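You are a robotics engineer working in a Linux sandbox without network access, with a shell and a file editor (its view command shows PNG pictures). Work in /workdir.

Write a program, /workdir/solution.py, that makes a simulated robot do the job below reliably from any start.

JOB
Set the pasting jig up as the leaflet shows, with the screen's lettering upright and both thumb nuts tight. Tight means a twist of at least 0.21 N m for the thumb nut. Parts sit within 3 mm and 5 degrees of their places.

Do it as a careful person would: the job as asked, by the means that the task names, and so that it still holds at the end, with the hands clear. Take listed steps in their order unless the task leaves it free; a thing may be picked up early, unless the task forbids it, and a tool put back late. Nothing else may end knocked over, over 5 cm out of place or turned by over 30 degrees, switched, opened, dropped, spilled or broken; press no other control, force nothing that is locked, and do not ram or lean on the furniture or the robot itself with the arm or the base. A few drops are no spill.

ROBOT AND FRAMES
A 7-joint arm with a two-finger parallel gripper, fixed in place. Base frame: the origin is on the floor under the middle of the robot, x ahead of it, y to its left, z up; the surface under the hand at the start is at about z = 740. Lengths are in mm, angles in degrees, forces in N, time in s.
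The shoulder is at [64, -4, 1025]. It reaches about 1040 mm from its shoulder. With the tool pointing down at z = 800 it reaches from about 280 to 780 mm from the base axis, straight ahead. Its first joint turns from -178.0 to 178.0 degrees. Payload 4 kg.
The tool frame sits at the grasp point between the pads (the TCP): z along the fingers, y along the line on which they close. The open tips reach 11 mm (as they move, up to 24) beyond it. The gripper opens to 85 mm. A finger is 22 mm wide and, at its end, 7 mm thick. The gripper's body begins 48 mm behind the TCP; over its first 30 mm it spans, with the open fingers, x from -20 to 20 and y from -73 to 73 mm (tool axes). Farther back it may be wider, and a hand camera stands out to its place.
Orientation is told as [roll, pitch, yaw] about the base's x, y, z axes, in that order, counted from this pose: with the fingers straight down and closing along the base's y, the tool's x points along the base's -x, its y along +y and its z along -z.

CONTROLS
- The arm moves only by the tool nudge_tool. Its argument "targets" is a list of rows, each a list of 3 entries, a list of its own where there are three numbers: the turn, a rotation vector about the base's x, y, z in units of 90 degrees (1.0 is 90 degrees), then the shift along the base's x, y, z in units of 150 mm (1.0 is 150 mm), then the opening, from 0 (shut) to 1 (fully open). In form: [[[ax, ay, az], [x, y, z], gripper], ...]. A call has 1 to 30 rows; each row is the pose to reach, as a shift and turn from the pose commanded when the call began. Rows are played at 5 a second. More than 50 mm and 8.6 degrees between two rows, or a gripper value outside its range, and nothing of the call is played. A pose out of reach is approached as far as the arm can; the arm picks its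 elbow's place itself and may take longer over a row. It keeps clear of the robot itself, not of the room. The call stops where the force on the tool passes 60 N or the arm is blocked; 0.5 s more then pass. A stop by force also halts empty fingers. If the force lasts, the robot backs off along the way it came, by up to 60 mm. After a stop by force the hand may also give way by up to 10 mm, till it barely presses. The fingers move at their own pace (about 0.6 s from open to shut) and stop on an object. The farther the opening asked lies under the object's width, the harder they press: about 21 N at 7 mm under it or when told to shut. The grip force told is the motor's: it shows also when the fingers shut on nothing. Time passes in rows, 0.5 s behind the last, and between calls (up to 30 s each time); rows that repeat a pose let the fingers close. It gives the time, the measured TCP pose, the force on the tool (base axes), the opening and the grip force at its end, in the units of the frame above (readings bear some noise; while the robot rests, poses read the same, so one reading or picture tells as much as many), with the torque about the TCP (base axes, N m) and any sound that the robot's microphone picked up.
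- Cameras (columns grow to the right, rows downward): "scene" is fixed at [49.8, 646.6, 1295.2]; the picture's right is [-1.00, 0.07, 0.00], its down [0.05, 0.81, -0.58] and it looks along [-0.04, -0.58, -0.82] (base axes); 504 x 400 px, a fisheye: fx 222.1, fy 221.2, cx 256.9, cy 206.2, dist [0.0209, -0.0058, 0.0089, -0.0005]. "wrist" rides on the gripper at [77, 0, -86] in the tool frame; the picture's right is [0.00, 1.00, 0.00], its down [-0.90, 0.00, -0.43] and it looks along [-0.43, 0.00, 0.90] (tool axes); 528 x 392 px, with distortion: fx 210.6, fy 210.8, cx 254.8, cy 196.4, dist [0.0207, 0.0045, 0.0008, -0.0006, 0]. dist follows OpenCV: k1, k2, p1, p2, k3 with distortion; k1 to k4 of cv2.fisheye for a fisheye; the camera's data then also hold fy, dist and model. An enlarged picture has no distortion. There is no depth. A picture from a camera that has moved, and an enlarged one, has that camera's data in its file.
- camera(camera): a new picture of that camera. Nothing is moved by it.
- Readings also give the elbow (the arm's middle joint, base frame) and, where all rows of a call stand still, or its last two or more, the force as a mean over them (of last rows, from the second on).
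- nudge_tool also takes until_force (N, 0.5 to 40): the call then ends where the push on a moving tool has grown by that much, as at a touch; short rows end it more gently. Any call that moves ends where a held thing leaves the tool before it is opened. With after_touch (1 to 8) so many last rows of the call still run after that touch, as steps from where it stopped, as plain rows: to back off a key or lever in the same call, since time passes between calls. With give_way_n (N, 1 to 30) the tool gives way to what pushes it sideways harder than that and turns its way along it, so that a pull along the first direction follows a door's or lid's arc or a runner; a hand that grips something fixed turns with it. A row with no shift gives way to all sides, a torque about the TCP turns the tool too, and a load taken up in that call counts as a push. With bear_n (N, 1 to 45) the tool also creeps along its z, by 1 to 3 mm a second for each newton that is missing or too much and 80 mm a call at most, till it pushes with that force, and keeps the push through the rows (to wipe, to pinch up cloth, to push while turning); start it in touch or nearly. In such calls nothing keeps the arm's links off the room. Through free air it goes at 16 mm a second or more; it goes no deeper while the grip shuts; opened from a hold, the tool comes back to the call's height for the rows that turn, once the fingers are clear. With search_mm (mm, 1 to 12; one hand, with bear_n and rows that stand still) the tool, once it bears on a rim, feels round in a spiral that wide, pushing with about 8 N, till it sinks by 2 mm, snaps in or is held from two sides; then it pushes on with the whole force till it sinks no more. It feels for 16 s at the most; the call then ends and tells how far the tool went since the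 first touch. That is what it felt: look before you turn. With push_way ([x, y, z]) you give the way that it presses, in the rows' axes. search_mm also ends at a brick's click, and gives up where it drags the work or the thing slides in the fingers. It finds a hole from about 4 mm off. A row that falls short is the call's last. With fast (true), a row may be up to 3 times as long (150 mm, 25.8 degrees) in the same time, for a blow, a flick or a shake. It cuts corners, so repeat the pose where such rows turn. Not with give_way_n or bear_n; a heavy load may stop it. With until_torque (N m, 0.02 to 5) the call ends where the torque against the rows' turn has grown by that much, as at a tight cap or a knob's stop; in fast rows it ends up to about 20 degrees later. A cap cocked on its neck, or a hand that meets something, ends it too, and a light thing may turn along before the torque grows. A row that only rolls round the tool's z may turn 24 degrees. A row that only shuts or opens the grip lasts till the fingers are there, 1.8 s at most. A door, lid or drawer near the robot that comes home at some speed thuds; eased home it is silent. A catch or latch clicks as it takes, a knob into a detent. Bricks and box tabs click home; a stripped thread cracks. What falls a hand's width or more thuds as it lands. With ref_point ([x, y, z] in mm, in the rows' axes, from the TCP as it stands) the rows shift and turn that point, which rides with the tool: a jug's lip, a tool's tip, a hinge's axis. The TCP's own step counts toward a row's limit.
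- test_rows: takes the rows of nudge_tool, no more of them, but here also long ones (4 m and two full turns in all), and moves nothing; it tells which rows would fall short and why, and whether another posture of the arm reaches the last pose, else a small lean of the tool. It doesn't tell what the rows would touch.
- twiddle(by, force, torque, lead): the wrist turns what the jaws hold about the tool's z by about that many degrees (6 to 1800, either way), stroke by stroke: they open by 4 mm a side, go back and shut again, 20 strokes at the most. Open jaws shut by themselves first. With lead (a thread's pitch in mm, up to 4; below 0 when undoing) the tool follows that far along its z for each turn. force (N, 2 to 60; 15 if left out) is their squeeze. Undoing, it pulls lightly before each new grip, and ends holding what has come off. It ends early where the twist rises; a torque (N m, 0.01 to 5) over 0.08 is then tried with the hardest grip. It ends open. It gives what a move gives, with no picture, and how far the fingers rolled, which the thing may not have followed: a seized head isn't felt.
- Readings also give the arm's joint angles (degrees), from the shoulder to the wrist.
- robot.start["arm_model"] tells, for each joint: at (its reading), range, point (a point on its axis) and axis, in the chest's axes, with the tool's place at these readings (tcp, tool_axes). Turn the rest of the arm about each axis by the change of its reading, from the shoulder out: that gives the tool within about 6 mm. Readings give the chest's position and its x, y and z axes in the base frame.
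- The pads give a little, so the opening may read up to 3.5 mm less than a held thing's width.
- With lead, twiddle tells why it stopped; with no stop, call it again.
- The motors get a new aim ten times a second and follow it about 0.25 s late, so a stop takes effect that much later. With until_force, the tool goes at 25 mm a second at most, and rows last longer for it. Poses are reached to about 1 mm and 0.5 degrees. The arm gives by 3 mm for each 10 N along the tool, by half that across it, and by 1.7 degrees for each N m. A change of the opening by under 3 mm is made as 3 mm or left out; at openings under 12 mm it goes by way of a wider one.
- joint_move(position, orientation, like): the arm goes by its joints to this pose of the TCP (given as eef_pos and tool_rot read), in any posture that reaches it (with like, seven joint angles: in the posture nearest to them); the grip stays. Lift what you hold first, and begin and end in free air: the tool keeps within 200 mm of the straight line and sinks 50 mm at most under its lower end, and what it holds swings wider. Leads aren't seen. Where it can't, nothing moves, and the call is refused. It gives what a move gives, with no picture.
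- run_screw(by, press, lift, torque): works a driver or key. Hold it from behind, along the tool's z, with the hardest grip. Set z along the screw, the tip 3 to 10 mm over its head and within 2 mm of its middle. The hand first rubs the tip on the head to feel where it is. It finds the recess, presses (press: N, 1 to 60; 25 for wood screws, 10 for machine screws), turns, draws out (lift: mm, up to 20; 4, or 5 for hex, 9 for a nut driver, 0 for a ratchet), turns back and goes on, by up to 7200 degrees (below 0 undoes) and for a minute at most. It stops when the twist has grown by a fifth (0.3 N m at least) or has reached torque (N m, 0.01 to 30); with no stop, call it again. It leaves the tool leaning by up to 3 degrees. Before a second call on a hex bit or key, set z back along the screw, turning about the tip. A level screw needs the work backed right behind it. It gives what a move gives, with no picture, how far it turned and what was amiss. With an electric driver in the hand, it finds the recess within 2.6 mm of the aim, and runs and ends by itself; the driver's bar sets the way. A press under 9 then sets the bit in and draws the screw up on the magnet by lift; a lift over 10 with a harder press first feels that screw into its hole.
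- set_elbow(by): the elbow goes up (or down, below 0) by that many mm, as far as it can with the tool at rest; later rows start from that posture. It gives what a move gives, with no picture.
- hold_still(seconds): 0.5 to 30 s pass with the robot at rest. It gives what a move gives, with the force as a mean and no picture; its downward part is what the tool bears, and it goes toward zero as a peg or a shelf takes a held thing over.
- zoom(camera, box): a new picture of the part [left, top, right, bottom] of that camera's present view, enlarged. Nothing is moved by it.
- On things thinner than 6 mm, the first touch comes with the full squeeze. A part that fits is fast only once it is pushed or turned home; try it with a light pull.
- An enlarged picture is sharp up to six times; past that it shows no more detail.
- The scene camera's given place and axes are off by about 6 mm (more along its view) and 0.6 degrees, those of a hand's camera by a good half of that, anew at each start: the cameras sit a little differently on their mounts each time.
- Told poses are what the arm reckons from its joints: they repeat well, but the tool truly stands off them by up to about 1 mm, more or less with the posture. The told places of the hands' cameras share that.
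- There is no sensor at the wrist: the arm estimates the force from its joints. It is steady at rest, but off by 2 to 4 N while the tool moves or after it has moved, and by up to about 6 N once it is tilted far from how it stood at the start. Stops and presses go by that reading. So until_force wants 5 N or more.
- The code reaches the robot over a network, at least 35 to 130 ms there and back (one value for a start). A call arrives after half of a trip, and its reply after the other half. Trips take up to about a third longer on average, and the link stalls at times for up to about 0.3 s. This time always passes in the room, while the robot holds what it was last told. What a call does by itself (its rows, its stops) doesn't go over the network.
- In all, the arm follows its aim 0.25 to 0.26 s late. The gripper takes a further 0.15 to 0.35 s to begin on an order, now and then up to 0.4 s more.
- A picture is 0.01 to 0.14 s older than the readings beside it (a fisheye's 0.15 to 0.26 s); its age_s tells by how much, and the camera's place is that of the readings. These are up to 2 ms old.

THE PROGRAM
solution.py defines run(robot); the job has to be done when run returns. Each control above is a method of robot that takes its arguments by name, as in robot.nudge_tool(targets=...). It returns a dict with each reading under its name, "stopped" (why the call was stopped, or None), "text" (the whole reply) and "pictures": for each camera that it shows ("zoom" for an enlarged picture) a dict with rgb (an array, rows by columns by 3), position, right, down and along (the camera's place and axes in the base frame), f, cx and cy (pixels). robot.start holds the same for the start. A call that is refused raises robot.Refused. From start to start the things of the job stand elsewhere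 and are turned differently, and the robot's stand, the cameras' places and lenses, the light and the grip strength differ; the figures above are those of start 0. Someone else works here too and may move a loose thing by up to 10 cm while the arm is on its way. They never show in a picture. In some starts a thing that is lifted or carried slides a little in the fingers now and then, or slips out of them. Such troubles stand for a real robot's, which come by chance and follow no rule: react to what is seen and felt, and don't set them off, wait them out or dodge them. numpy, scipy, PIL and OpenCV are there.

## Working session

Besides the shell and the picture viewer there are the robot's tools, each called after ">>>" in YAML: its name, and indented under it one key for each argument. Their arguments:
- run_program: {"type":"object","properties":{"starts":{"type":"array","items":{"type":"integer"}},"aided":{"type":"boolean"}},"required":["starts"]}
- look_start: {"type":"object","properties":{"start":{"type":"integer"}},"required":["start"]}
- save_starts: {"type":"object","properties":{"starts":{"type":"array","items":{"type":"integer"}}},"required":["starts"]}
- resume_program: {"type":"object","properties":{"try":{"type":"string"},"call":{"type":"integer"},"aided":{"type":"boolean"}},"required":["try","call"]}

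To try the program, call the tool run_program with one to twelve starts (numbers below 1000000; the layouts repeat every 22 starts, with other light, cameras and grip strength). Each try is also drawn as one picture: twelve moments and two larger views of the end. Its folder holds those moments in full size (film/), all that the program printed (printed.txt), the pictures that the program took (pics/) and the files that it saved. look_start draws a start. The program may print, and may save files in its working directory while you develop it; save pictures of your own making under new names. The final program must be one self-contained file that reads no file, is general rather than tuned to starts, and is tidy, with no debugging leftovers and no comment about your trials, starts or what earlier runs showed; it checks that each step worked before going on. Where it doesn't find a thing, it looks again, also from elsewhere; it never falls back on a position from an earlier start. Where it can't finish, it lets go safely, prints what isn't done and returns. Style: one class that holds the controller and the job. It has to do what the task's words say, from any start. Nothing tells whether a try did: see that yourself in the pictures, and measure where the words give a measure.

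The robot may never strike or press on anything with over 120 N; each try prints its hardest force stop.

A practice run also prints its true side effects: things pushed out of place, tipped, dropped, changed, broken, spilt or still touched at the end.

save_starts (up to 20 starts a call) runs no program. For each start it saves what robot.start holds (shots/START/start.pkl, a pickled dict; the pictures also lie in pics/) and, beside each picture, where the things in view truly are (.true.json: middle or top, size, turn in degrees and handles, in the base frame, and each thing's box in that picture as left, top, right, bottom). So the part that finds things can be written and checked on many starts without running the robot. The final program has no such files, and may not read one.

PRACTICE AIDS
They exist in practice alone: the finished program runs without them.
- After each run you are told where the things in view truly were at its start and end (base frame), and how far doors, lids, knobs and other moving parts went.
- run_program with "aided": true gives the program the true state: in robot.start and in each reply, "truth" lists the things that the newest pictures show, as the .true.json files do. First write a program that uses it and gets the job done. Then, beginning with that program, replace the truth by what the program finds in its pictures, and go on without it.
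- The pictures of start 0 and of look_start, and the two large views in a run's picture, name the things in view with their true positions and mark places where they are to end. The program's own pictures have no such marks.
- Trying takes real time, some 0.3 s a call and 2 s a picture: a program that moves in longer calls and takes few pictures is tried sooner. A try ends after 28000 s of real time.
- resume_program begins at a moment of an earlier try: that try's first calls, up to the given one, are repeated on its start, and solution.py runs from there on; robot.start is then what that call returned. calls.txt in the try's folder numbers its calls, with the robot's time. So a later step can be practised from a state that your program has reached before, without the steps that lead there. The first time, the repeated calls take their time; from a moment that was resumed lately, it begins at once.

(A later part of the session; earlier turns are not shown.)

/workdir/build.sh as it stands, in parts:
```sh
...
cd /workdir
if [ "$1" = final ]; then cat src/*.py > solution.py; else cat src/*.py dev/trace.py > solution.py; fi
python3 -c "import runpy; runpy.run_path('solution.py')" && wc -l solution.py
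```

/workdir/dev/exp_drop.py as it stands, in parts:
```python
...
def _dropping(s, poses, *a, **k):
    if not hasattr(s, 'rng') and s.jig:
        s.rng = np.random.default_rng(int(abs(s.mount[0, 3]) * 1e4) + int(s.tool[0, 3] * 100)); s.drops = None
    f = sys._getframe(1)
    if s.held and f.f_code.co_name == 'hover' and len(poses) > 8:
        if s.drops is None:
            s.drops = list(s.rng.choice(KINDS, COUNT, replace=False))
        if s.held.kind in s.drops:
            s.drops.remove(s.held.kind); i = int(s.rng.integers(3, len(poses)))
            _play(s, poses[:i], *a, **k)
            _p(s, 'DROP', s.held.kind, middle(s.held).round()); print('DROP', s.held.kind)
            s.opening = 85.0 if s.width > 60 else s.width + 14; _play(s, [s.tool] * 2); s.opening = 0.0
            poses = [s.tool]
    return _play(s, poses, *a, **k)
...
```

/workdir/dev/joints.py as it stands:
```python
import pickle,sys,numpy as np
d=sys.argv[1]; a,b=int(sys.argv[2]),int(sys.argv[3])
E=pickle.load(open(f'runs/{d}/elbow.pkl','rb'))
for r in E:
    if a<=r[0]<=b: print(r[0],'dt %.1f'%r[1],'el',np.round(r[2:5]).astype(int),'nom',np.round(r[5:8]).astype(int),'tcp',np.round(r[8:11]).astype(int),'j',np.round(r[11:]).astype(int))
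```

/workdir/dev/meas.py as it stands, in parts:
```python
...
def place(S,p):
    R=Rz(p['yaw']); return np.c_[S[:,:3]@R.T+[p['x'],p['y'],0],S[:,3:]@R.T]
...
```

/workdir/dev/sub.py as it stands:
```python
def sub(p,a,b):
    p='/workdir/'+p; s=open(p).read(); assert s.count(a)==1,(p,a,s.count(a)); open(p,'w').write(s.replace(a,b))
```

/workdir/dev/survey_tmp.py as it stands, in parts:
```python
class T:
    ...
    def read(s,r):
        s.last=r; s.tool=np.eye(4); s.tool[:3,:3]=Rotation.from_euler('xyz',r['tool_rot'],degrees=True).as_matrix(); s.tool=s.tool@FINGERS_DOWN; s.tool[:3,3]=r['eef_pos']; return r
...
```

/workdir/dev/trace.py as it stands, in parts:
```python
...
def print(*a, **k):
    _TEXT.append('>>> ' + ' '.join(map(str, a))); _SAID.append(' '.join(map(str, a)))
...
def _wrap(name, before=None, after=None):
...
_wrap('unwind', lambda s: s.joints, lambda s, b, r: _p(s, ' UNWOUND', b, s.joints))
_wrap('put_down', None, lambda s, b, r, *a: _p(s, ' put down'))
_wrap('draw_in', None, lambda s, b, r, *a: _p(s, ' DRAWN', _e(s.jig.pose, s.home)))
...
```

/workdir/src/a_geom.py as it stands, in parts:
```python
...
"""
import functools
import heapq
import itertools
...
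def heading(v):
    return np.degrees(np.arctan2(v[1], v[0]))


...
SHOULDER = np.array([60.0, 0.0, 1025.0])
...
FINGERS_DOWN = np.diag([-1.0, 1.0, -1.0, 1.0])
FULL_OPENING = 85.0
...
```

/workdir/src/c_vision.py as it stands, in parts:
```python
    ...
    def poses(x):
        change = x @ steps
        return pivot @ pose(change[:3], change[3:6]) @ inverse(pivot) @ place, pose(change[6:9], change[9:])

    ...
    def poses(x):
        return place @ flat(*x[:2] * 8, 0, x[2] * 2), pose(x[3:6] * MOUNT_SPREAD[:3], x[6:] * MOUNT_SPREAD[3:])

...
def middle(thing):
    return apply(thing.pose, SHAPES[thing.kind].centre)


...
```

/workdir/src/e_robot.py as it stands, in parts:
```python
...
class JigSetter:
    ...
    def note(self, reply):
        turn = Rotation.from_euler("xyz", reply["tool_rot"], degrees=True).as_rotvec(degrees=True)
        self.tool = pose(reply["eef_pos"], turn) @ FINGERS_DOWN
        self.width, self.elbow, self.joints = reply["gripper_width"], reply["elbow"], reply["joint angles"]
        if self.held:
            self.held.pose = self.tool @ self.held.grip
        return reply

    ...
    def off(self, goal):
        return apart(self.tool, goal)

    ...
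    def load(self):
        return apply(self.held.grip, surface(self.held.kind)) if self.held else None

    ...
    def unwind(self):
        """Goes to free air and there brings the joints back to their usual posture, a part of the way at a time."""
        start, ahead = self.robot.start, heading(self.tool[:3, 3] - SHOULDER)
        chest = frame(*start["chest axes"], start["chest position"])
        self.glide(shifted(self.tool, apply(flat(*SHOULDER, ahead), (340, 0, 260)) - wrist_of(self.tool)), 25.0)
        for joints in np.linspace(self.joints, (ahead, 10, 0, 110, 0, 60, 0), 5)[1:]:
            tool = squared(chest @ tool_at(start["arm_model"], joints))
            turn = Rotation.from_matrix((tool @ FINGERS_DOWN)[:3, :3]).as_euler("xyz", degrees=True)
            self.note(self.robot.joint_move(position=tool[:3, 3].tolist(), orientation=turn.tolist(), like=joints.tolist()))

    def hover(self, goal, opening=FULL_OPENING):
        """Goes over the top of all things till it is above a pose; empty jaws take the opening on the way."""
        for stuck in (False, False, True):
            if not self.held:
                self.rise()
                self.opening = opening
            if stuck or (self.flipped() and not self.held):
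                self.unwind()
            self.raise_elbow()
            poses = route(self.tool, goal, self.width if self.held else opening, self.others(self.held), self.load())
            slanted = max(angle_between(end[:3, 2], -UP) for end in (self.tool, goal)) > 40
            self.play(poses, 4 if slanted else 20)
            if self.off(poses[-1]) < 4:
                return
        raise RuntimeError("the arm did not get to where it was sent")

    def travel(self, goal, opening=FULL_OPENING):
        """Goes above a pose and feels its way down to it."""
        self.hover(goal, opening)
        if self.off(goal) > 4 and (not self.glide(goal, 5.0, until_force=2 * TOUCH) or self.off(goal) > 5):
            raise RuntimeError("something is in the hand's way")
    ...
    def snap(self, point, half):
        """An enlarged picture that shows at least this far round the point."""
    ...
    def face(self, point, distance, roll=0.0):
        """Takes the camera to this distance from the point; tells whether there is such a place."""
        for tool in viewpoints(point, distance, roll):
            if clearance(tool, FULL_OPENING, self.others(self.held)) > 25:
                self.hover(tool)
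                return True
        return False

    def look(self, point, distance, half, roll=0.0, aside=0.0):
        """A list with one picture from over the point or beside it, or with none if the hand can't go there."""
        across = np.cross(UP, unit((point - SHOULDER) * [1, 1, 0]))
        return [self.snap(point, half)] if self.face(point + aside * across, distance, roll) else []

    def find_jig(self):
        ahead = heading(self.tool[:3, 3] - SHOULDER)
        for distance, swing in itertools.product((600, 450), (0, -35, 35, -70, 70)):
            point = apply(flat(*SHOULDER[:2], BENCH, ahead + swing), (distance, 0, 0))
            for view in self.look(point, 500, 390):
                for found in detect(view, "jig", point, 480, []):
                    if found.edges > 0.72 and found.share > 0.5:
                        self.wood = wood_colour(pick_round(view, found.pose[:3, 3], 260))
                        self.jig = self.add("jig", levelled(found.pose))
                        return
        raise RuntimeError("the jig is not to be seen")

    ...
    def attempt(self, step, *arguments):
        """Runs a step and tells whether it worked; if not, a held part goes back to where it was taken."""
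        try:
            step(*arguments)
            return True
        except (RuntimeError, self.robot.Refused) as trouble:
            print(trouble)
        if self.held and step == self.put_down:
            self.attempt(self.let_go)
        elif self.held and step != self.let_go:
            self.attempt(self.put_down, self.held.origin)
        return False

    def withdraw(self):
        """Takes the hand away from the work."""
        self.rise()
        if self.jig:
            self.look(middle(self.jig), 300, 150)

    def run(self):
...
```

```bash
cd /workdir && python3 - <<'EOF'
import pickle,glob
for d in sorted(glob.glob('/workdir/runs/031*')):
    L=pickle.load(open(d+'/log.pkl','rb')); out=[]; tr=None
    for e in L:
        if e[0]=='truth': tr=e[1]
        if e[0]=='snap' and tr:
            s=[t for t in tr if t['name']=='orange squeegee']; seated=[t for t in e[2]['things'] if t[0]=='squeegee' and t[2]]
            if s and seated: out.append(s[0]['tilt'])
    print(d[-3:],out)
EOF
grep -B14 -A8 "no way there" runs/031_start284/trace.txt | cut -c1-220; grep -B8 -A8 "did not get round" runs/031_start294/trace.txt | cut -c1-220; grep -h UNWOUND runs/031*/trace.txt runs/030*/trace.txt
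```

```text
283 [4, 4, 4, 4, 4, 4, 4, 4, 4, 4, 4, 4, 4]
284 [4, 4, 4, 4, 4, 4, 4, 4, 4, 4, 4, 4, 4, 4, 4, 4, 4]
285 [2, 2, 2, 2, 2, 2, 2, 2, 2, 2, 2, 2, 2]
286 [9, 9, 9, 9, 9, 9, 9, 9, 9, 9, 9, 9, 3, 3, 3, 3, 3, 3, 3, 3, 3, 3, 3, 3, 3]
287 [2, 2, 2, 2, 2, 2, 2, 2, 2, 2, 2, 2, 2]
288 [2, 2, 2, 2, 2, 2, 2, 2, 2, 2, 2, 2, 2]
289 [2, 2, 2, 2, 2, 2, 2, 2, 2, 2, 2, 2, 2, 2, 2, 2, 2, 2, 2, 2, 2]
290 [3, 3, 3, 3, 3, 3, 3, 3, 3, 3, 3, 3, 3]
291 [3, 3, 3, 3, 3, 3, 3, 3, 3, 3, 3, 3, 3, 3, 3]
292 [3, 3, 3, 3, 3, 3, 3, 3, 3, 3, 3, 3, 3]
293 [9, 9, 9, 9, 9, 9, 3, 3, 3, 3, 3, 3, 3, 3, 3, 3, 3, 3, 3]
294 [2, 2, 2, 2, 2, 2, 2, 2, 2, 2, 2, 2, 2]
[  1    1]    ~ stops so far: 1 | stopped in row 3: the arm was blocked (arm near the robot's body); the commanded pose is now the measured one F [-0.2, 0.5, -0.1] w 85.1
[  2    3]    ~ stops so far: 2 | stopped in row 7: the arm was blocked (arm near the robot's body); the commanded pose is now the measured one F [-0.7, 3.5, -0.4] w 85.1
[  3    5]    ~ stops so far: 2 F [-3.0, 2.3, -2.2] w 85.1
[  4    6]    ~ stops so far: 2 F [-1.2, 1.2, -1.4] w 85.1
>>> it found no way there; nothing moved
[  5   10]    ~ stops so far: 2 F [-0.3, 1.4, 0.4] w 85.1
[  6   10] found jig 0.46/0.47/1.00 0.96/0.71/0.97
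[  7   14]    ~ stops so far: 2 F [-0.1, 0.7, -0.5] w 85.1
[  8   14] found leaflet 0.32/0.59/0.93 1.00/0.75/0.72
[  9   16]    ~ stops so far: 2 F [-1.7, 4.4, -2.7] w 85.1
[ 11   20]    ~ stops so far: 2 F [-0.9, 1.2, -0.1] w 85.1
[ 13   24]    ~ stops so far: 2 F [-1.8, 2.7, 0.3] w 85.1
[ 15   25]    ~ stops so far: 2 F [-0.8, 0.8, 1.1] w 85.1
[  2    4] found jig 0.96/0.87/1.00 0.96/0.88/1.00
[  4    8] found leaflet 0.29/0.61/0.80 1.00/0.79/0.75
[ 17   30] cal [ 2.5  -0.28 -2.86 -0.01  0.36  0.11] [305.78 605.17 739.92] 0.0 [166. 131. 107.] [0.91, 0.91, 0.92, 0.92, 0.89, 0.89, 0.89, 0.9, 0.92, 0.92, 0.92, 0.91, 0.88, 0.88, 0.88, 0.88, 0.89, 0.88, 0.89, 0.89, 0.9
[ 29   48] search [('screen', [388.0, 411.0, 755.0], 0), ('chalkboard', [119.0, 410.0, 750.0], 0), ('holder', [516.0, 593.0, 749.0], 0), ('squeegee', [516.0, 593.0, 773.0], 0), ('clamp', [-6.0, 658.0, 760.0], 0), ('clamp
[ 30   48] PLAN chalkboard direct cost 7 w 10 tilt 0 roll -75/-66 tilt2 0
[ 33   70]   part chalkboard True [ 0.09 -0.18 -0.13 -0.08  0.   -0.06] 0.98/0.95/0.84 0.98/0.95/0.84
[ 39   80]    failed grasp 0.98/0.95/0.84 0.98/0.95/0.84
>>> the fingers did not get round the chalkboard
[ 46   92] near [120. 410. 750.] [('chalkboard', [215.0, 419.0, 750.0], 0)] missing []
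[ 46   92] search [('chalkboard', [215.0, 419.0, 750.0], 0)] missing []
[ 47   92] PLAN chalkboard direct cost 6 w 10 tilt 0 roll -62/-66 tilt2 0
[ 50   98]   part chalkboard True [-0.29 -0.04 -0.14 -0.07  0.   -0.02] 0.99/0.94/0.81 0.99/0.94/0.81
[ 53  104]  grasped 9.9 43.3
[ 56  109]   held [-0.01 -0.45 -0.13 -0.35 -0.17 -0.05] 0.95/0.88/0.75 0.95/0.88/0.75
[ 57  109]   jig True [-0.11  0.16 -0.2   0.03  0.03 -0.08] 0.94/0.85/0.40
[ 59  114]   held [ 0.66 -0.21 -0.18  0.06 -0.12  0.04] 0.94/0.88/0.76 0.94/0.88/0.76
[  9   20]  UNWOUND [133.5, -63.9, 59.3, 87.4, 63.8, 117.4, 175.5] [-4.7, 10.0, 0.7, 110.0, -0.1, 60.1, 0.1]
[317  623]  UNWOUND [60.3, 32.0, -6.8, 127.9, -23.7, -26.4, 12.4] [59.7, 10.0, -1.9, 110.0, 0.3, 59.9, -0.1]
[406  940]  UNWOUND [65.9, 49.1, 32.8, 135.0, -140.8, 71.3, 158.1] [55.4, 10.0, -1.1, 110.1, 0.2, 59.8, -0.2]
[449  976]  UNWOUND [-2.0, 65.0, 36.4, 128.7, -112.9, 106.1, 174.3] [6.3, 10.0, 0.3, 109.9, -0.1, 60.2, 0.1]
[285  446]  UNWOUND [101.6, 60.9, 13.7, 128.8, -90.3, -63.1, -9.2] [48.0, 9.9, 0.3, 110.3, 0.1, 59.7, -0.4]
[236  414]  UNWOUND [47.2, 69.1, -36.6, 127.2, 114.0, 110.3, -175.3] [36.9, 10.1, -2.0, 109.8, 0.5, 60.2, -0.5]
[265  409]  UNWOUND [-49.7, 62.5, -60.3, 116.0, 42.7, -6.7, -150.7] [11.2, 10.0, -1.3, 110.1, 0.4, 59.9, -0.3]
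[145  230]  UNWOUND [27.1, 54.8, -8.3, 122.4, 57.5, -62.1, 0.6] [56.8, 10.0, -2.1, 110.0, 0.7, 60.0, -0.8]
[274  447]  UNWOUND [100.9, 66.2, 62.3, 86.7, 92.8, -96.5, -175.3] [87.9, 10.0, -1.8, 110.1, 0.2, 59.8, -0.6]
[524 1126]  UNWOUND [33.7, 43.0, -13.4, 132.1, 25.8, -45.2, 7.5] [55.3, 10.0, -2.2, 110.0, 0.4, 59.8, -0.5]
[243  417]  UNWOUND [27.4, 56.5, -6.7, 108.9, 67.1, -58.4, -11.7] [54.1, 9.8, -2.2, 110.2, 0.6, 59.8, -0.9]
[498 1112]  UNWOUND [102.6, 39.8, -18.1, 127.2, 110.6, 53.6, -157.0] [90.8, 10.1, -2.9, 109.9, 0.5, 60.0, -0.4]
[547 1257]  UNWOUND [60.2, 37.7, -41.6, 130.4, 136.1, 31.5, -128.5] [89.0, 9.9, -1.8, 110.0, 0.4, 60.0, -0.4]
[577 1317]  UNWOUND [90.4, 67.2, -51.8, 120.2, 94.9, 110.8, -172.4] [83.1, 10.0, -3.3, 109.9, 0.7, 60.1, -0.9]
[146  312]  UNWOUND [-80.6, 49.7, 10.6, 122.9, -103.7, 69.5, 169.6] [-57.3, 9.9, -0.2, 110.1, 0.0, 60.0, -0.1]
[192  398]  UNWOUND [-24.0, 73.0, 87.5, 121.6, 92.4, -117.0, -175.3] [-42.7, 10.0, 1.0, 109.9, 0.0, 60.2, 0.0]
```

View /workdir/view/t.png

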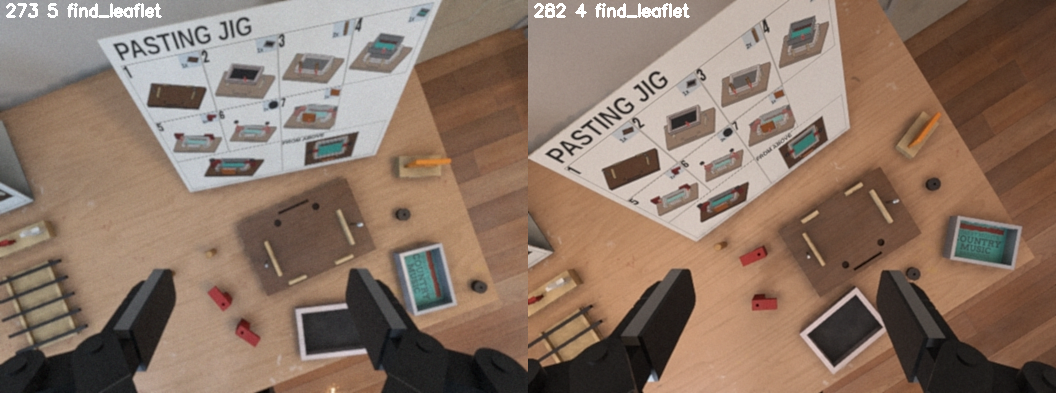

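```bash
cd /workdir && grep -l "near the robot" runs/0[23]*/trace.txt; for d in 031_start284 $(grep -l "\[  9   20\]  UNWOUND" runs/031*/trace.txt | cut -d/ -f2); do echo $d; head -8 runs/$d/trace.txt | cut -c1-200; python3 dev/joints.py $d 0 12; done; python3 - <<'EOF'
import pickle,glob,numpy as np
for d in sorted(glob.glob('/workdir/runs/02[89]*')+glob.glob('/workdir/runs/03*')):
    E=pickle.load(open(d+'/elbow.pkl','rb')); r=E[0]; print(d[-7:], int(d[-3:])%22, np.round(r[8:11]).astype(int), np.round(r[11:]).astype(int))
EOF
```

```text
runs/031_start284/trace.txt
031_start284
[  1    1]    ~ stops so far: 1 | stopped in row 3: the arm was blocked (arm near the robot's body); the commanded pose is now the measured one F [-0.2, 0.5, -0.1] w 85.1
[  2    3]    ~ stops so far: 2 | stopped in row 7: the arm was blocked (arm near the robot's body); the commanded pose is now the measured one F [-0.7, 3.5, -0.4] w 85.1
[  3    5]    ~ stops so far: 2 F [-3.0, 2.3, -2.2] w 85.1
[  4    6]    ~ stops so far: 2 F [-1.2, 1.2, -1.4] w 85.1
>>> it found no way there; nothing moved
[  5   10]    ~ stops so far: 2 F [-0.3, 1.4, 0.4] w 85.1
[  6   10] found jig 0.46/0.47/1.00 0.96/0.71/0.97
[  7   14]    ~ stops so far: 2 F [-0.1, 0.7, -0.5] w 85.1
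0 dt 0.0 el [  51  169 1410] nom [  25  163 1411] tcp [ -39  458 1014] j [ 95  24 -11  82   5  74  74]
1 dt 1.1 el [  51  169 1410] nom [  25  163 1411] tcp [ -39  458 1014] j [ 95  24 -11  82   5  74  74]
2 dt 1.9 el [  56  162 1413] nom [  27  155 1415] tcp [ -40  471 1054] j [ 93  23 -13  77   5  78  50]
3 dt 2.0 el [  74   71 1439] nom [  46   64 1441] tcp [-14 345 976] j [ 84  10 -21 110   4  58  50]
4 dt 1.3 el [  72   74 1439] nom [  45   67 1440] tcp [-14 342 974] j [ 85  10 -20 110   4  58  36]
5 dt 3.4 el [  87  172 1408] nom [  27  152 1416] tcp [ -48  500 1144] j [ 83  25 -34  61  15  90 -10]
7 dt 4.2 el [ 156  128 1414] nom [ 116  140 1418] tcp [ 278  546 1182] j [ 55  23 -22  60  11  75  -6]
9 dt 2.6 el [ 177  235 1354] nom [ 120  246 1361] tcp [193 541 973] j [ 65  39 -22  67  14  77 -10]
11 dt 3.0 el [ 270  149 1358] nom [ 244  175 1361] tcp [465 385 973] j [ 37  38 -13  67   8  76  -5]
031_start289
[  2    5]    ~ out of reach, approached as far as the arm can: row 9 (row 9: joint 6, 7 at its end (1 is at the shoulder); short by 3.0 mm and 3.0 degrees) F [0.2, -1.3, -0.6] w 85.2
[  3    6]    ~ out of reach, approached as far as the arm can: row 1 F [-0.1, -1.5, -0.4] w 85.2
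[  4    7]    ~ out of reach, approached as far as the arm can: row 3 (row 3: joint 6, 7 at its end (1 is at the shoulder); short by 7.0 mm and 7.0 degrees) F [0.1, -1.1, -0.3] w 85.2
[  9   20]  UNWOUND [133.5, -63.9, 59.3, 87.4, 63.8, 117.4, 175.5] [-4.7, 10.0, 0.7, 110.0, -0.1, 60.1, 0.1]
[ 11   22] found jig 0.36/0.61/1.00 0.91/0.87/1.00
[ 13   26] found leaflet 0.29/0.69/0.88 1.00/0.77/0.88
[ 26   46] cal [-0.15  0.2   0.22  0.13 -0.09 -0.31] [596.22 230.12 740.  ] 138.5 [167. 123.  93.] [0.86, 0.86, 0.87, 0.87, 0.93, 0.93, 0.93, 0.93, 0.97, 0.97, 0.97, 0.97, 0.89, 0.89, 0.89, 0.89, 0.91
[ 38   63] search [('screen', [579.0, -9.0, 754.0], 0), ('chalkboard', [381.0, 145.0, 750.0], 0), ('holder', [812.0, 45.0, 750.0], 0), ('squeegee', [812.0, 45.0, 773.0], 0), ('clamp', [408.0, 296.0, 7
0 dt 0.0 el [ 235 -257 1308] nom [ 160   -9 1434] tcp [ 458  -37 1028] j [122 -48  79  96  48  94 136]
1 dt 2.2 el [ 162 -102 1420] nom [ 160   -9 1434] tcp [ 458  -37 1028] j [129 -21 121  95  18  74 169]
2 dt 2.4 el [ 324 -267 1214] nom [ 170  -11 1431] tcp [ 489  -41 1061] j [133 -64  59  87  64 117 176]
3 dt 0.9 el [ 324 -267 1215] nom [ 169  -10 1431] tcp [ 489  -40 1061] j [134 -64  59  87  64 117 176]
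4 dt 1.2 el [ 324 -267 1215] nom [ 169  -10 1431] tcp [ 489  -40 1061] j [134 -64  59  87  64 117 176]
5 dt 1.5 el [ 275 -311 1211] nom [ 125   -6 1441] tcp [410 -32 976] j [123 -65  63 112  58 102 165]
6 dt 2.9 el [  76 -302 1318] nom [ -16   25 1438] tcp [ 357  -71 1087] j [ 92 -47  47 112  44  92 123]
7 dt 2.8 el [ -35 -165 1400] nom [ -80    4 1422] tcp [ 330  -43 1123] j [ 58 -27  31 111  29  80  83]
8 dt 2.8 el [   9  -32 1441] nom [   5   -8 1442] tcp [ 360  -15 1074] j [ 27  -8  16 110  14  71  41]
9 dt 2.9 el [ 132  -11 1439] nom [ 133   -7 1439] tcp [404 -31 973] j [ -5  10   1 110   0  60   0]
10 dt 2.3 el [ 214  -17 1416] nom [ 214  -14 1416] tcp [ 569  -48 1143] j [-4 22  2 62  0 88  0]
12 dt 4.1 el [ 211   60 1413] nom [ 198   80 1414] tcp [ 574  299 1182] j [ 24  23 -11  58   6  76  -3]
tart220 0 [ 174  426 1066] [ 75  18   1  81   0  81 105]
tart223 3 [ 432 -159 1061] [  -4   14   25   89   -6   78 -151]
tart226 6 [ 381  257 1052] [ 27  15 -15  88   4  77 137]
tart227 7 [ 284  356 1007] [ 57  17   0  93   0  70 122]
tart229 9 [ 300  348 1051] [ 54  16  -1  86   0  77 124]
tart233 13 [ 212  408 1052] [ 70  18   0  84   0  78 111]
tart234 14 [ 341  329 1024] [ 47  18  -3  88   1  73 130]
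tart236 16 [ 339  311 1010] [ 48  17   0  93   0  70 132]
tart238 18 [ 350 -298 1051] [ -45   15    1   88    0   77 -134]
tart239 19 [ 446  114 1070] [-28  24 -66  86  22  84 142]
tart240 20 [ 364  281 1025] [ 38  16  -7  92   2  72 135]
tart241 21 [ 275  368 1072] [ 58  16  -2  83   0  81 120]
tart243 1 [ 457   46 1029] [-37  26 -64  92  24  77 150]
tart244 2 [ 460   11 1056] [-47  44 -96  88  44  95 134]
tart246 4 [ 262  378 1044] [ 61  17  -1  87   0  76 118]
tart247 5 [  16  464 1038] [95 22  0 80  0 78 85]
tart250 8 [ 472  298 1005] [ 29  30 -12  75   6  76 140]
tart252 10 [ 485  246 1071] [ 17  27 -23  69  10  86 142]
tart253 11 [ 406  187 1091] [  0  14 -37  85   8  84 143]
tart254 12 [ 514   14 1052] [-36  34 -66  79  30  86 152]
tart257 15 [ 271  398 1020] [ 62  21   0  86   0  74 118]
tart259 17 [213 408 992] [ 68  20  -2  92   1  68 110]
tart261 19 [ 456   60 1083] [-34  22 -63  84  20  85 152]
tart263 21 [  94  450 1046] [85 20  0 82  0 78 94]
tart243 1 [ 457   46 1029] [-37  26 -64  92  24  77 150]
tart244 2 [ 460   11 1056] [-47  44 -96  88  44  95 134]
tart250 8 [ 472  298 1005] [ 29  30 -12  75   6  76 140]
tart257 15 [ 271  398 1020] [ 62  21   0  86   0  74 118]
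tart259 17 [213 408 992] [ 68  20  -2  92   1  68 110]
tart261 19 [ 456   60 1083] [-34  22 -63  84  20  85 152]
tart264 0 [536  88 992] [-21  37 -55  81  30  78 144]
tart267 3 [ 449  -98 1040] [  12   15   35   93   -9   75 -156]
tart270 6 [ 317  334 1097] [ 57  15   7  80  -2  85 130]
tart273 9 [ 360  225 1096] [ 19  10 -21  87   4  84 140]
tart278 14 [ 449  307 1042] [ 32  26  -9  73   4  81 138]
tart282 18 [ 260 -379 1008] [ -62   18    0   91    0   70 -118]
tart283 19 [ 477   97 1070] [-25  27 -61  81  23  85 145]
tart284 20 [ -39  458 1014] [ 95  24 -11  82   5  74  74]
tart285 21 [ 452   88 1030] [-31  26 -64  92  23  77 144]
tart286 0 [ 406  342 1011] [ 44  26  -1  80   1  75 135]
tart287 1 [ 270  334 1045] [ 57  12  -1  92   0  75 122]
tart288 2 [469 188 998] [  0  26 -36  88  16  72 141]
tart289 3 [ 458  -37 1028] [122 -48  79  96  48  94 136]
tart290 4 [ 419  190 1095] [  5  15 -31  82   8  85 144]
tart291 5 [ 203  406 1009] [ 70  19  -1  91   0  70 109]
tart292 6 [ 244  347 1081] [ 60  11  -2  87   0  81 118]
tart293 7 [  44  477 1033] [92 24  0 79  0 78 88]
tart294 8 [ 132  412 1052] [77 16 -4 87  1 77 99]
```

View /workdir/runs/031_start284/film.png

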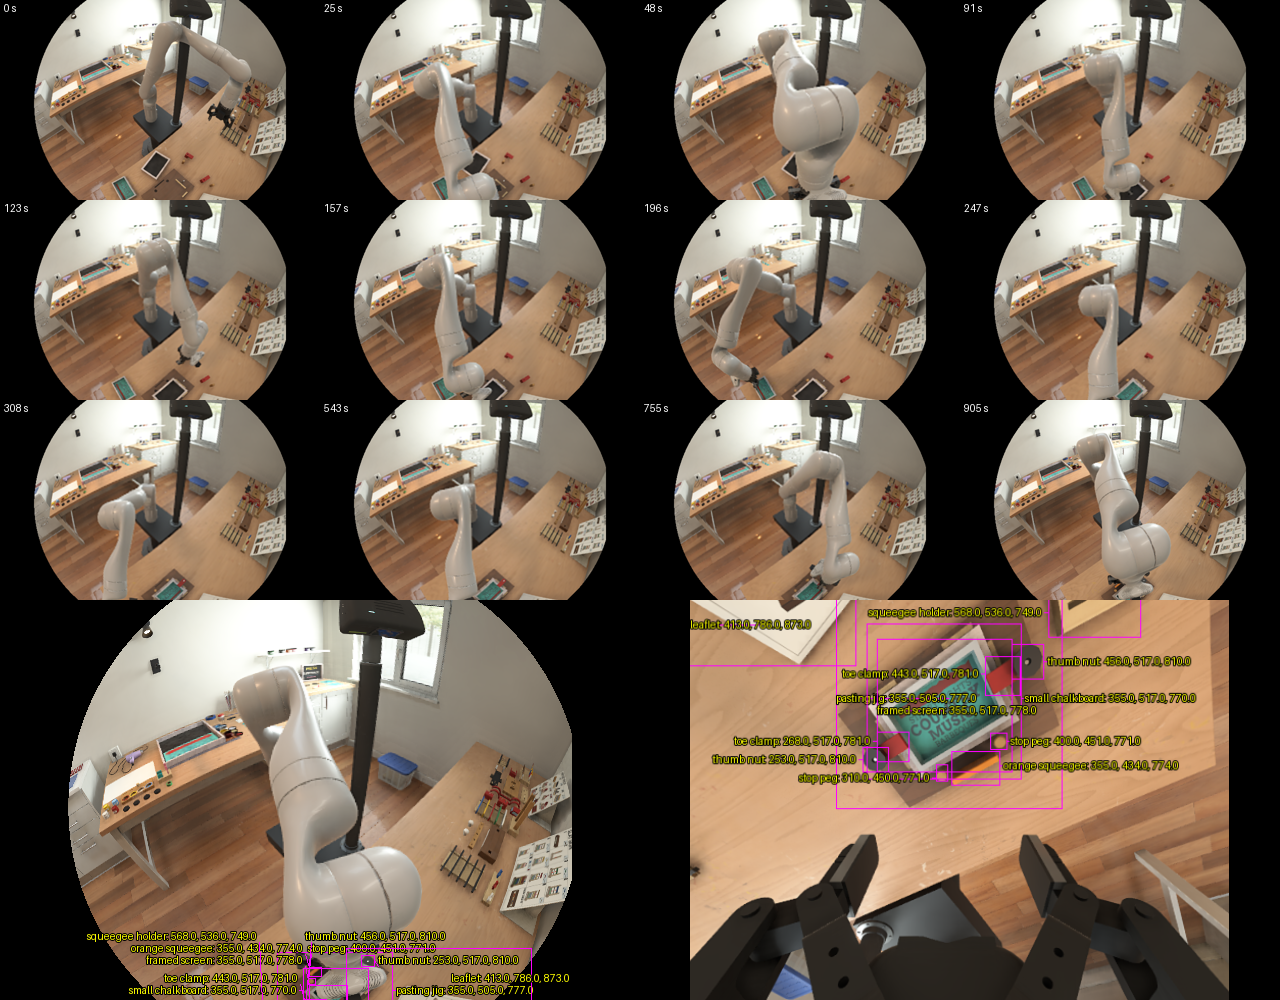

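```bash
cd /workdir && python3 - <<'EOF'
import pickle,glob,numpy as np
import matplotlib; matplotlib.use('Agg'); import matplotlib.pyplot as plt
P=[]
for d in sorted(glob.glob('/workdir/runs/0*')):
    try: E=pickle.load(open(d+'/elbow.pkl','rb'))
    except Exception: continue
    P+= [(*r[2:5],*r[5:8],*r[8:11],r[0]) for r in E]
P=np.array(P); m=P[:,0]<90
print(len(P),m.sum())
Q=P[P[:,0]<62]; 
for q in Q[np.argsort(Q[:,0])][::max(1,len(Q)//45)]: print(q.round().astype(int))
EOF
grep -h "test " runs/0[23]*/trace.txt | grep -i "body" | cut -c1-220 | head
```

```text
[180  254]    test 14 cost 17 row 6, 7, 8, 9 (row 6: the arm would meet the robot's body; short by 2.0 mm and 12.0 degrees; another posture of the arm reaches t
[182  254]    test 14 cost 19 row 6, 7, 8, 9 (row 6: the arm would meet the robot's body; short by 3.0 mm and 18.0 degrees; another posture of the arm reaches t
[184  254]    test 14 cost 21 row 6, 7, 8, 9 (row 6: the arm would meet the robot's body; short by 4.0 mm and 22.0 degrees; another posture of the arm reaches t
[186  254]    test 14 cost 25 row 6, 7, 8, 9 (row 6: the arm would meet the robot's body; short by 5.0 mm and 25.0 degrees; another posture of the arm reaches t
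[187  254]    test 11 cost 25 row 10, 11 (row 10: the arm would meet the robot's body; short by 2.0 mm and 38.0 degrees; another posture of the arm reaches the 
[189  254]    test 15 cost 28 row 6, 7, 8, 9, 10, 11, 12, 13, 14 (row 6: the arm would meet the robot's body; short by 6.0 mm and 33.0 degrees; another posture 
[190  254]    test 11 cost 30 row 10, 11 (row 10: the arm would meet the robot's body; short by 2.0 mm and 44.0 degrees; another posture of the arm reaches the 
[192  254]    test 15 cost 33 row 6, 7, 8, 9 (row 6: the arm would meet the robot's body; short by 10.0 mm and 53.0 degrees; another posture of the arm reaches 
[194  254]    test 16 cost 39 row 7, 8, 9, 10 (row 7: the arm would meet the robot's body; short by 9.0 mm and 62.0 degrees; another posture of the arm reaches 
[196  254]    test 11 cost 41 row 10, 11 (row 10: the arm would meet the robot's body; short by 3.0 mm and 50.0 degrees; another posture of the arm reaches the Traceback (most recent call last):
  File "<stdin>", line 2, in <module>
ModuleNotFoundError: No module named 'matplotlib'
```

```bash
cd /workdir && python3 - <<'EOF'
import pickle,glob,numpy as np
P=[]
for d in sorted(glob.glob('/workdir/runs/0*')):
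    try: E=pickle.load(open(d+'/elbow.pkl','rb'))
    except Exception: continue
    P+= [(*r[2:5],*r[5:8],*r[8:11],r[0],int(d[-3:])) for r in E]
P=np.array(P); m=P[:,0]<90
print(len(P),m.sum())
Q=P[P[:,0]<62]; 
for q in Q[np.argsort(Q[:,0])][::max(1,len(Q)//45)]: print(q.round().astype(int))
EOF
grep -c "robot's body" runs/0[23]*/trace.txt | grep -v ":0"
```

```text
20736 928
[ -59  365 1198  149  317 1288  423  367  807  219  264]
[ -51  319 1276   38  327 1289  331  330  875  369  202]
[ -50  324 1270   40  332 1283  333  330  870  235  202]
[ -49  320 1275   40  327 1288  332  330  875  236  202]
[ -48  315 1283   47  320 1298  326  332  850  192  202]
[ -47  316 1281  106  282 1334  322  487  857   60  213]
[ -40  369 1201   67  369 1226  287  433  793  574  204]
[ -36  345 1246  128  304 1308  348  485  808   52  213]
[ -19  331 1273  108  302 1314  263  600  853  370  250]
[ -11  268 1342   63  264 1352   67  510  846  151  213]
[   3  262 1349  -55  233 1356   30  508  852  489  273]
[   7  263 1349  -53  233 1357   30  508  853  493  273]
[   9  352 1249    3  351 1249   45  556  773  503  273]
[  12  396 1160   26  397 1161    0  702  784  177  208]
[  18  332 1280  144  276 1332  231  557  913  529  247]
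[  21  323 1291  127  298 1315  346  482  810  366  213]
[  22  343 1265   32  344 1266   -4  598  808  176  257]
[  25  270 1345   71  268 1349   79  452  784  160  286]
[  27  270 1346  105  255 1357  216  458  807  195  234]
[  31  300 1318   40  301 1319   21  494  782  145  227]
[  33  283 1335   43  284 1335   22  498  827  142  227]
[  34  248 1364   51  248 1364  104  443  783  159  203]
[  35  242 1368   69  240 1371   78  452  829  154  264]
[  36  283 1335   42  284 1335   22  500  827  142  205]
[  37  231 1376   64  230 1377   66  433  827  196  215]
[  38  288 1331   38  288 1331   22  494  783  174  293]
[  40  226 1379   49  226 1380   98  438  808  158  203]
[  42  232 1376   53  232 1376  105  444  804  149  291]
[  44  347 1262   22  345 1263   -7  672  804  245  250]
[  46  296 1324   44  296 1324   30  520  797   88  208]
[  47  180 1405   52  181 1405   38  494 1082   22  213]
[  47  178 1406   53  178 1406   40  492 1082   22  257]
[  49  231 1376   88  226 1379  150  456  827  175  246]
[  49  242 1369   71  240 1370   85  553 1082   22  204]
[  51  304 1316  107  293 1323  246  566  835  289  208]
[  51  295 1325   80  293 1326   92  517  798   94  286]
[  52  156 1415   73  154 1417  104  508 1144    1  204]
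[  54  237 1373   16  229 1375  134  297  788  180  202]
[  55 -160 1414   87 -153 1416  148 -504 1143    1  210]
[  56  202 1394   70  200 1395   85  514 1082   22  215]
[  57  257 1358   65  257 1358   72  562  825  177  204]
[  58  301 1319   66  301 1319   65  495  783  163  257]
[  60  298 1322   67  298 1322   73  553  829  294  270]
[  61  398  888  336  266 1198  653  282  805  306  244]
[  61  204 1393   95  198 1395  124  358  818   39  294]
[  62  257 1358   66  257 1358   74  563  825  153  204]
runs/023_start202/trace.txt:32
runs/025_start212/trace.txt:11
runs/025_start213/trace.txt:3
runs/025_start215/trace.txt:18
runs/030_start270/trace.txt:1
runs/031_start284/trace.txt:2
```

```bash
cd /workdir && python3 - <<'EOF'
exec(open('dev/sub.py').read())
sub('src/a_geom.py','import functools\n','import contextlib\nimport functools\n')
sub('src/e_robot.py','''            turn = Rotation.from_matrix((tool @ FINGERS_DOWN)[:3, :3]).as_euler("xyz", degrees=True)
            self.note(self.robot.joint_move(position=tool[:3, 3].tolist(), orientation=turn.tolist(), like=joints.tolist()))

    def hover(self, goal, opening=FULL_OPENING):
        """Goes over the top of all things till it is above a pose; empty jaws take the opening on the way."""
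''','''            turn = Rotation.from_matrix((tool @ FINGERS_DOWN)[:3, :3]).as_euler("xyz", degrees=True)
            with contextlib.suppress(self.robot.Refused):
                self.note(self.robot.joint_move(position=tool[:3, 3].tolist(), orientation=turn.tolist(),
                                                like=joints.tolist()))

    def cross_to(self, goal, opening=FULL_OPENING):
        """Goes over the top of all things, empty jaws taking the opening; tells whether it got above the goal."""
''')
sub('src/e_robot.py','''            if self.off(poses[-1]) < 4:
                return
        raise RuntimeError("the arm did not get to where it was sent")
''','''            if self.off(poses[-1]) < 4:
                return True
        return False

    def hover(self, goal, opening=FULL_OPENING):
        if not self.cross_to(goal, opening):
            raise RuntimeError("the arm did not get to where it was sent")
''')
sub('src/e_robot.py','''        """Takes the camera to this distance from the point; tells whether there is such a place."""''','''        """Takes the camera to this distance from the point; tells whether it got there."""''')
sub('src/e_robot.py','''                self.hover(tool)
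                return True
''','''                return self.cross_to(tool)
''')
sub('src/e_robot.py','''        ahead = heading(self.tool[:3, 3] - SHOULDER)
        for distance, swing in''','''        ahead = np.clip(heading(self.tool[:3, 3] - SHOULDER), -70, 70)
        for distance, swing in''')
sub('src/e_robot.py','''        except (RuntimeError, self.robot.Refused) as trouble:''','''        except (RuntimeError, ValueError, self.robot.Refused) as trouble:''')
sub('src/e_robot.py','''            self.look(middle(self.jig), 300, 150)
''','''            self.face(middle(self.jig), 300)
''')
sub('dev/trace.py',"_wrap('put_down',","_wrap('withdraw', None, lambda s, b, r: s.jig and s.snap(middle(s.jig), 150))\n_wrap('put_down',")
sub('dev/exp_drop.py',"== 'hover'","== 'cross_to'")
EOF
./build.sh; grep -h "heard" runs/02[89]*/trace.txt runs/03*/trace.txt | sed 's/.*heard: \([a-z, ]*\).*/\1/' | sort | uniq -c; grep -c "heard" runs/028*/trace.txt runs/031*/trace.txt | grep -v ":0"; sed -n 292,326p src/c_vision.py; awk 'length>120{print FILENAME": "FNR": "length}' src/*.py; python3 -m pyflakes --version 2>/dev/null
```

```text
1780 solution.py
      2 thud 
      1 thud, thud, thud 
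    place, fine = refine([corrected(view, rough) for view in views], kind, place, (8, 8, 0.3, 0, 0, 2), window=8,
                         mount_spread=MOUNT_SPREAD)
    return place, rough @ fine


def spins(kind, place):
    """The pose, and for a nut also those in between which its flats repeat."""
    return [place @ flat(yaw=yaw) for yaw in ((0, 9, -9, 18) if kind == "nut" else (0,))]


def explained(view, kind, place):
    """The share of the kind's colour in a picture that a thing in this pose accounts for."""
    like = likeness(view, LOOKS[kind][0])
    mask = np.zeros_like(like)
    for corners in SHAPES[kind].solids:
        cv2.fillConvexPoly(mask, cv2.convexHull(np.int32(project(view, apply(place, corners)))), 1.0)
    return (like * mask).sum() / like.sum()


def fit_in_hand(view, kind, place, tool):
    """Fits a held thing, which may have slid along the pads or swung about the line between them."""
    spin = 6.0 if kind == "nut" else 0.5
    step = min(SHAPES[kind].radius / 30, 2.0)
    slack = max(2.0, 1.3 * step / pixel_size(view, apply(place, SHAPES[kind].centre)))
    fit = best_fit(view, kind, spins(kind, place), 3, (), (1, 1.2, 0.7, 0.7, 0.7, spin), tool)
    for enough, swing, span in ((0.96, 12, 12), (0.85, 45, 24)):
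        if fit.edges < enough:
            swung = [tool @ pose(turn=(0, by, 0)) @ inverse(tool) @ place for by in range(-swing, swing + 1, 3)]
            starts = sweep(view, kind, swung, grid(span, step, tool[:3, (0, 2)].T), slack, ())[:9]
            slid = []
            for start in [fit.pose] + [start for _, start in starts]:
                for window in (9.0, 5.0):
                    start = refine([view], kind, start, (3, 1.2, 4, 1, 5, spin), (), window, tool)[0]
                slid.append(judge(view, kind, start))
            fit = max([fit, *slid], key=lambda thing: thing.edges + 0.5 * explained(view, kind, thing.pose)
src/b_shapes.py: 12: 121
src/c_vision.py: 44: 125
src/c_vision.py: 65: 122
src/c_vision.py: 150: 121
src/c_vision.py: 281: 124
src/c_vision.py: 346: 122
src/c_vision.py: 408: 123
src/e_robot.py: 443: 122
```

```bash
cd /workdir && grep -h "fingers rolled" runs/02[89]*/trace.txt runs/03*/trace.txt | sed 's/.*~ //; s/ F \[.*//; s/stops so far: [0-9]* | //; s/fingers rolled: [0-9.-]* | //; s/strokes: [0-9]*//' | sort | uniq -c; for d in runs/031*; do grep "fingers rolled" $d/trace.txt | sed 's/.*rolled: \([0-9.-]*\).*strokes: \([0-9]*\)\( | stopped\)\?.*/\1\3/; s/ | stopped/!/' | tr '\n' ' '; echo; done
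```

```text
    184 
    182  | stopped: the twist at the wrist rose to the torque asked for
900.0 900.0 361.0! 1.0! 900.0 900.0 351.0! 0.0! 
900.0 900.0 363.0! 2.0! 900.0 900.0 362.0! 17.0! 
900.0 900.0 389.0! 0.0! 900.0 900.0 383.0! 11.0! 
900.0 900.0 342.0! 1.0! 900.0 900.0 368.0! 0.0! 
900.0 900.0 342.0! 2.0! 900.0 900.0 361.0! 0.0! 
900.0 900.0 352.0! 2.0! 900.0 900.0 342.0! 1.0! 
900.0 900.0 399.0! 52.0! 900.0 900.0 373.0! 2.0! 
900.0 900.0 346.0! 2.0! 900.0 900.0 383.0! 2.0! 
900.0 900.0 370.0! 1.0! 900.0 900.0 342.0! 10.0! 
900.0 900.0 371.0! 1.0! 900.0 900.0 341.0! 1.0! 
900.0 900.0 332.0! 2.0! 900.0 900.0 352.0! 1.0! 
900.0 900.0 332.0! 0.0! 900.0 900.0 352.0! 1.0! 
```

```bash
cd /workdir && cat build.sh && wc -l src/*.py && awk 'length>120 {print FILENAME": "FNR": "length}' src/*.py
```

```text
#!/bin/sh
cd /workdir
if [ "$1" = final ]; then cat src/*.py > solution.py; else cat src/*.py dev/trace.py > solution.py; fi
python3 -c "import runpy; runpy.run_path('solution.py')" && wc -l solution.py
  159 src/a_geom.py
  147 src/b_shapes.py
  430 src/c_vision.py
  278 src/d_plan.py
  646 src/e_robot.py
 1660 total
src/b_shapes.py: 12: 121
src/c_vision.py: 44: 125
src/c_vision.py: 65: 122
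src/c_vision.py: 150: 121
src/c_vision.py: 281: 124
src/c_vision.py: 346: 122
src/c_vision.py: 408: 123
src/e_robot.py: 443: 122
```

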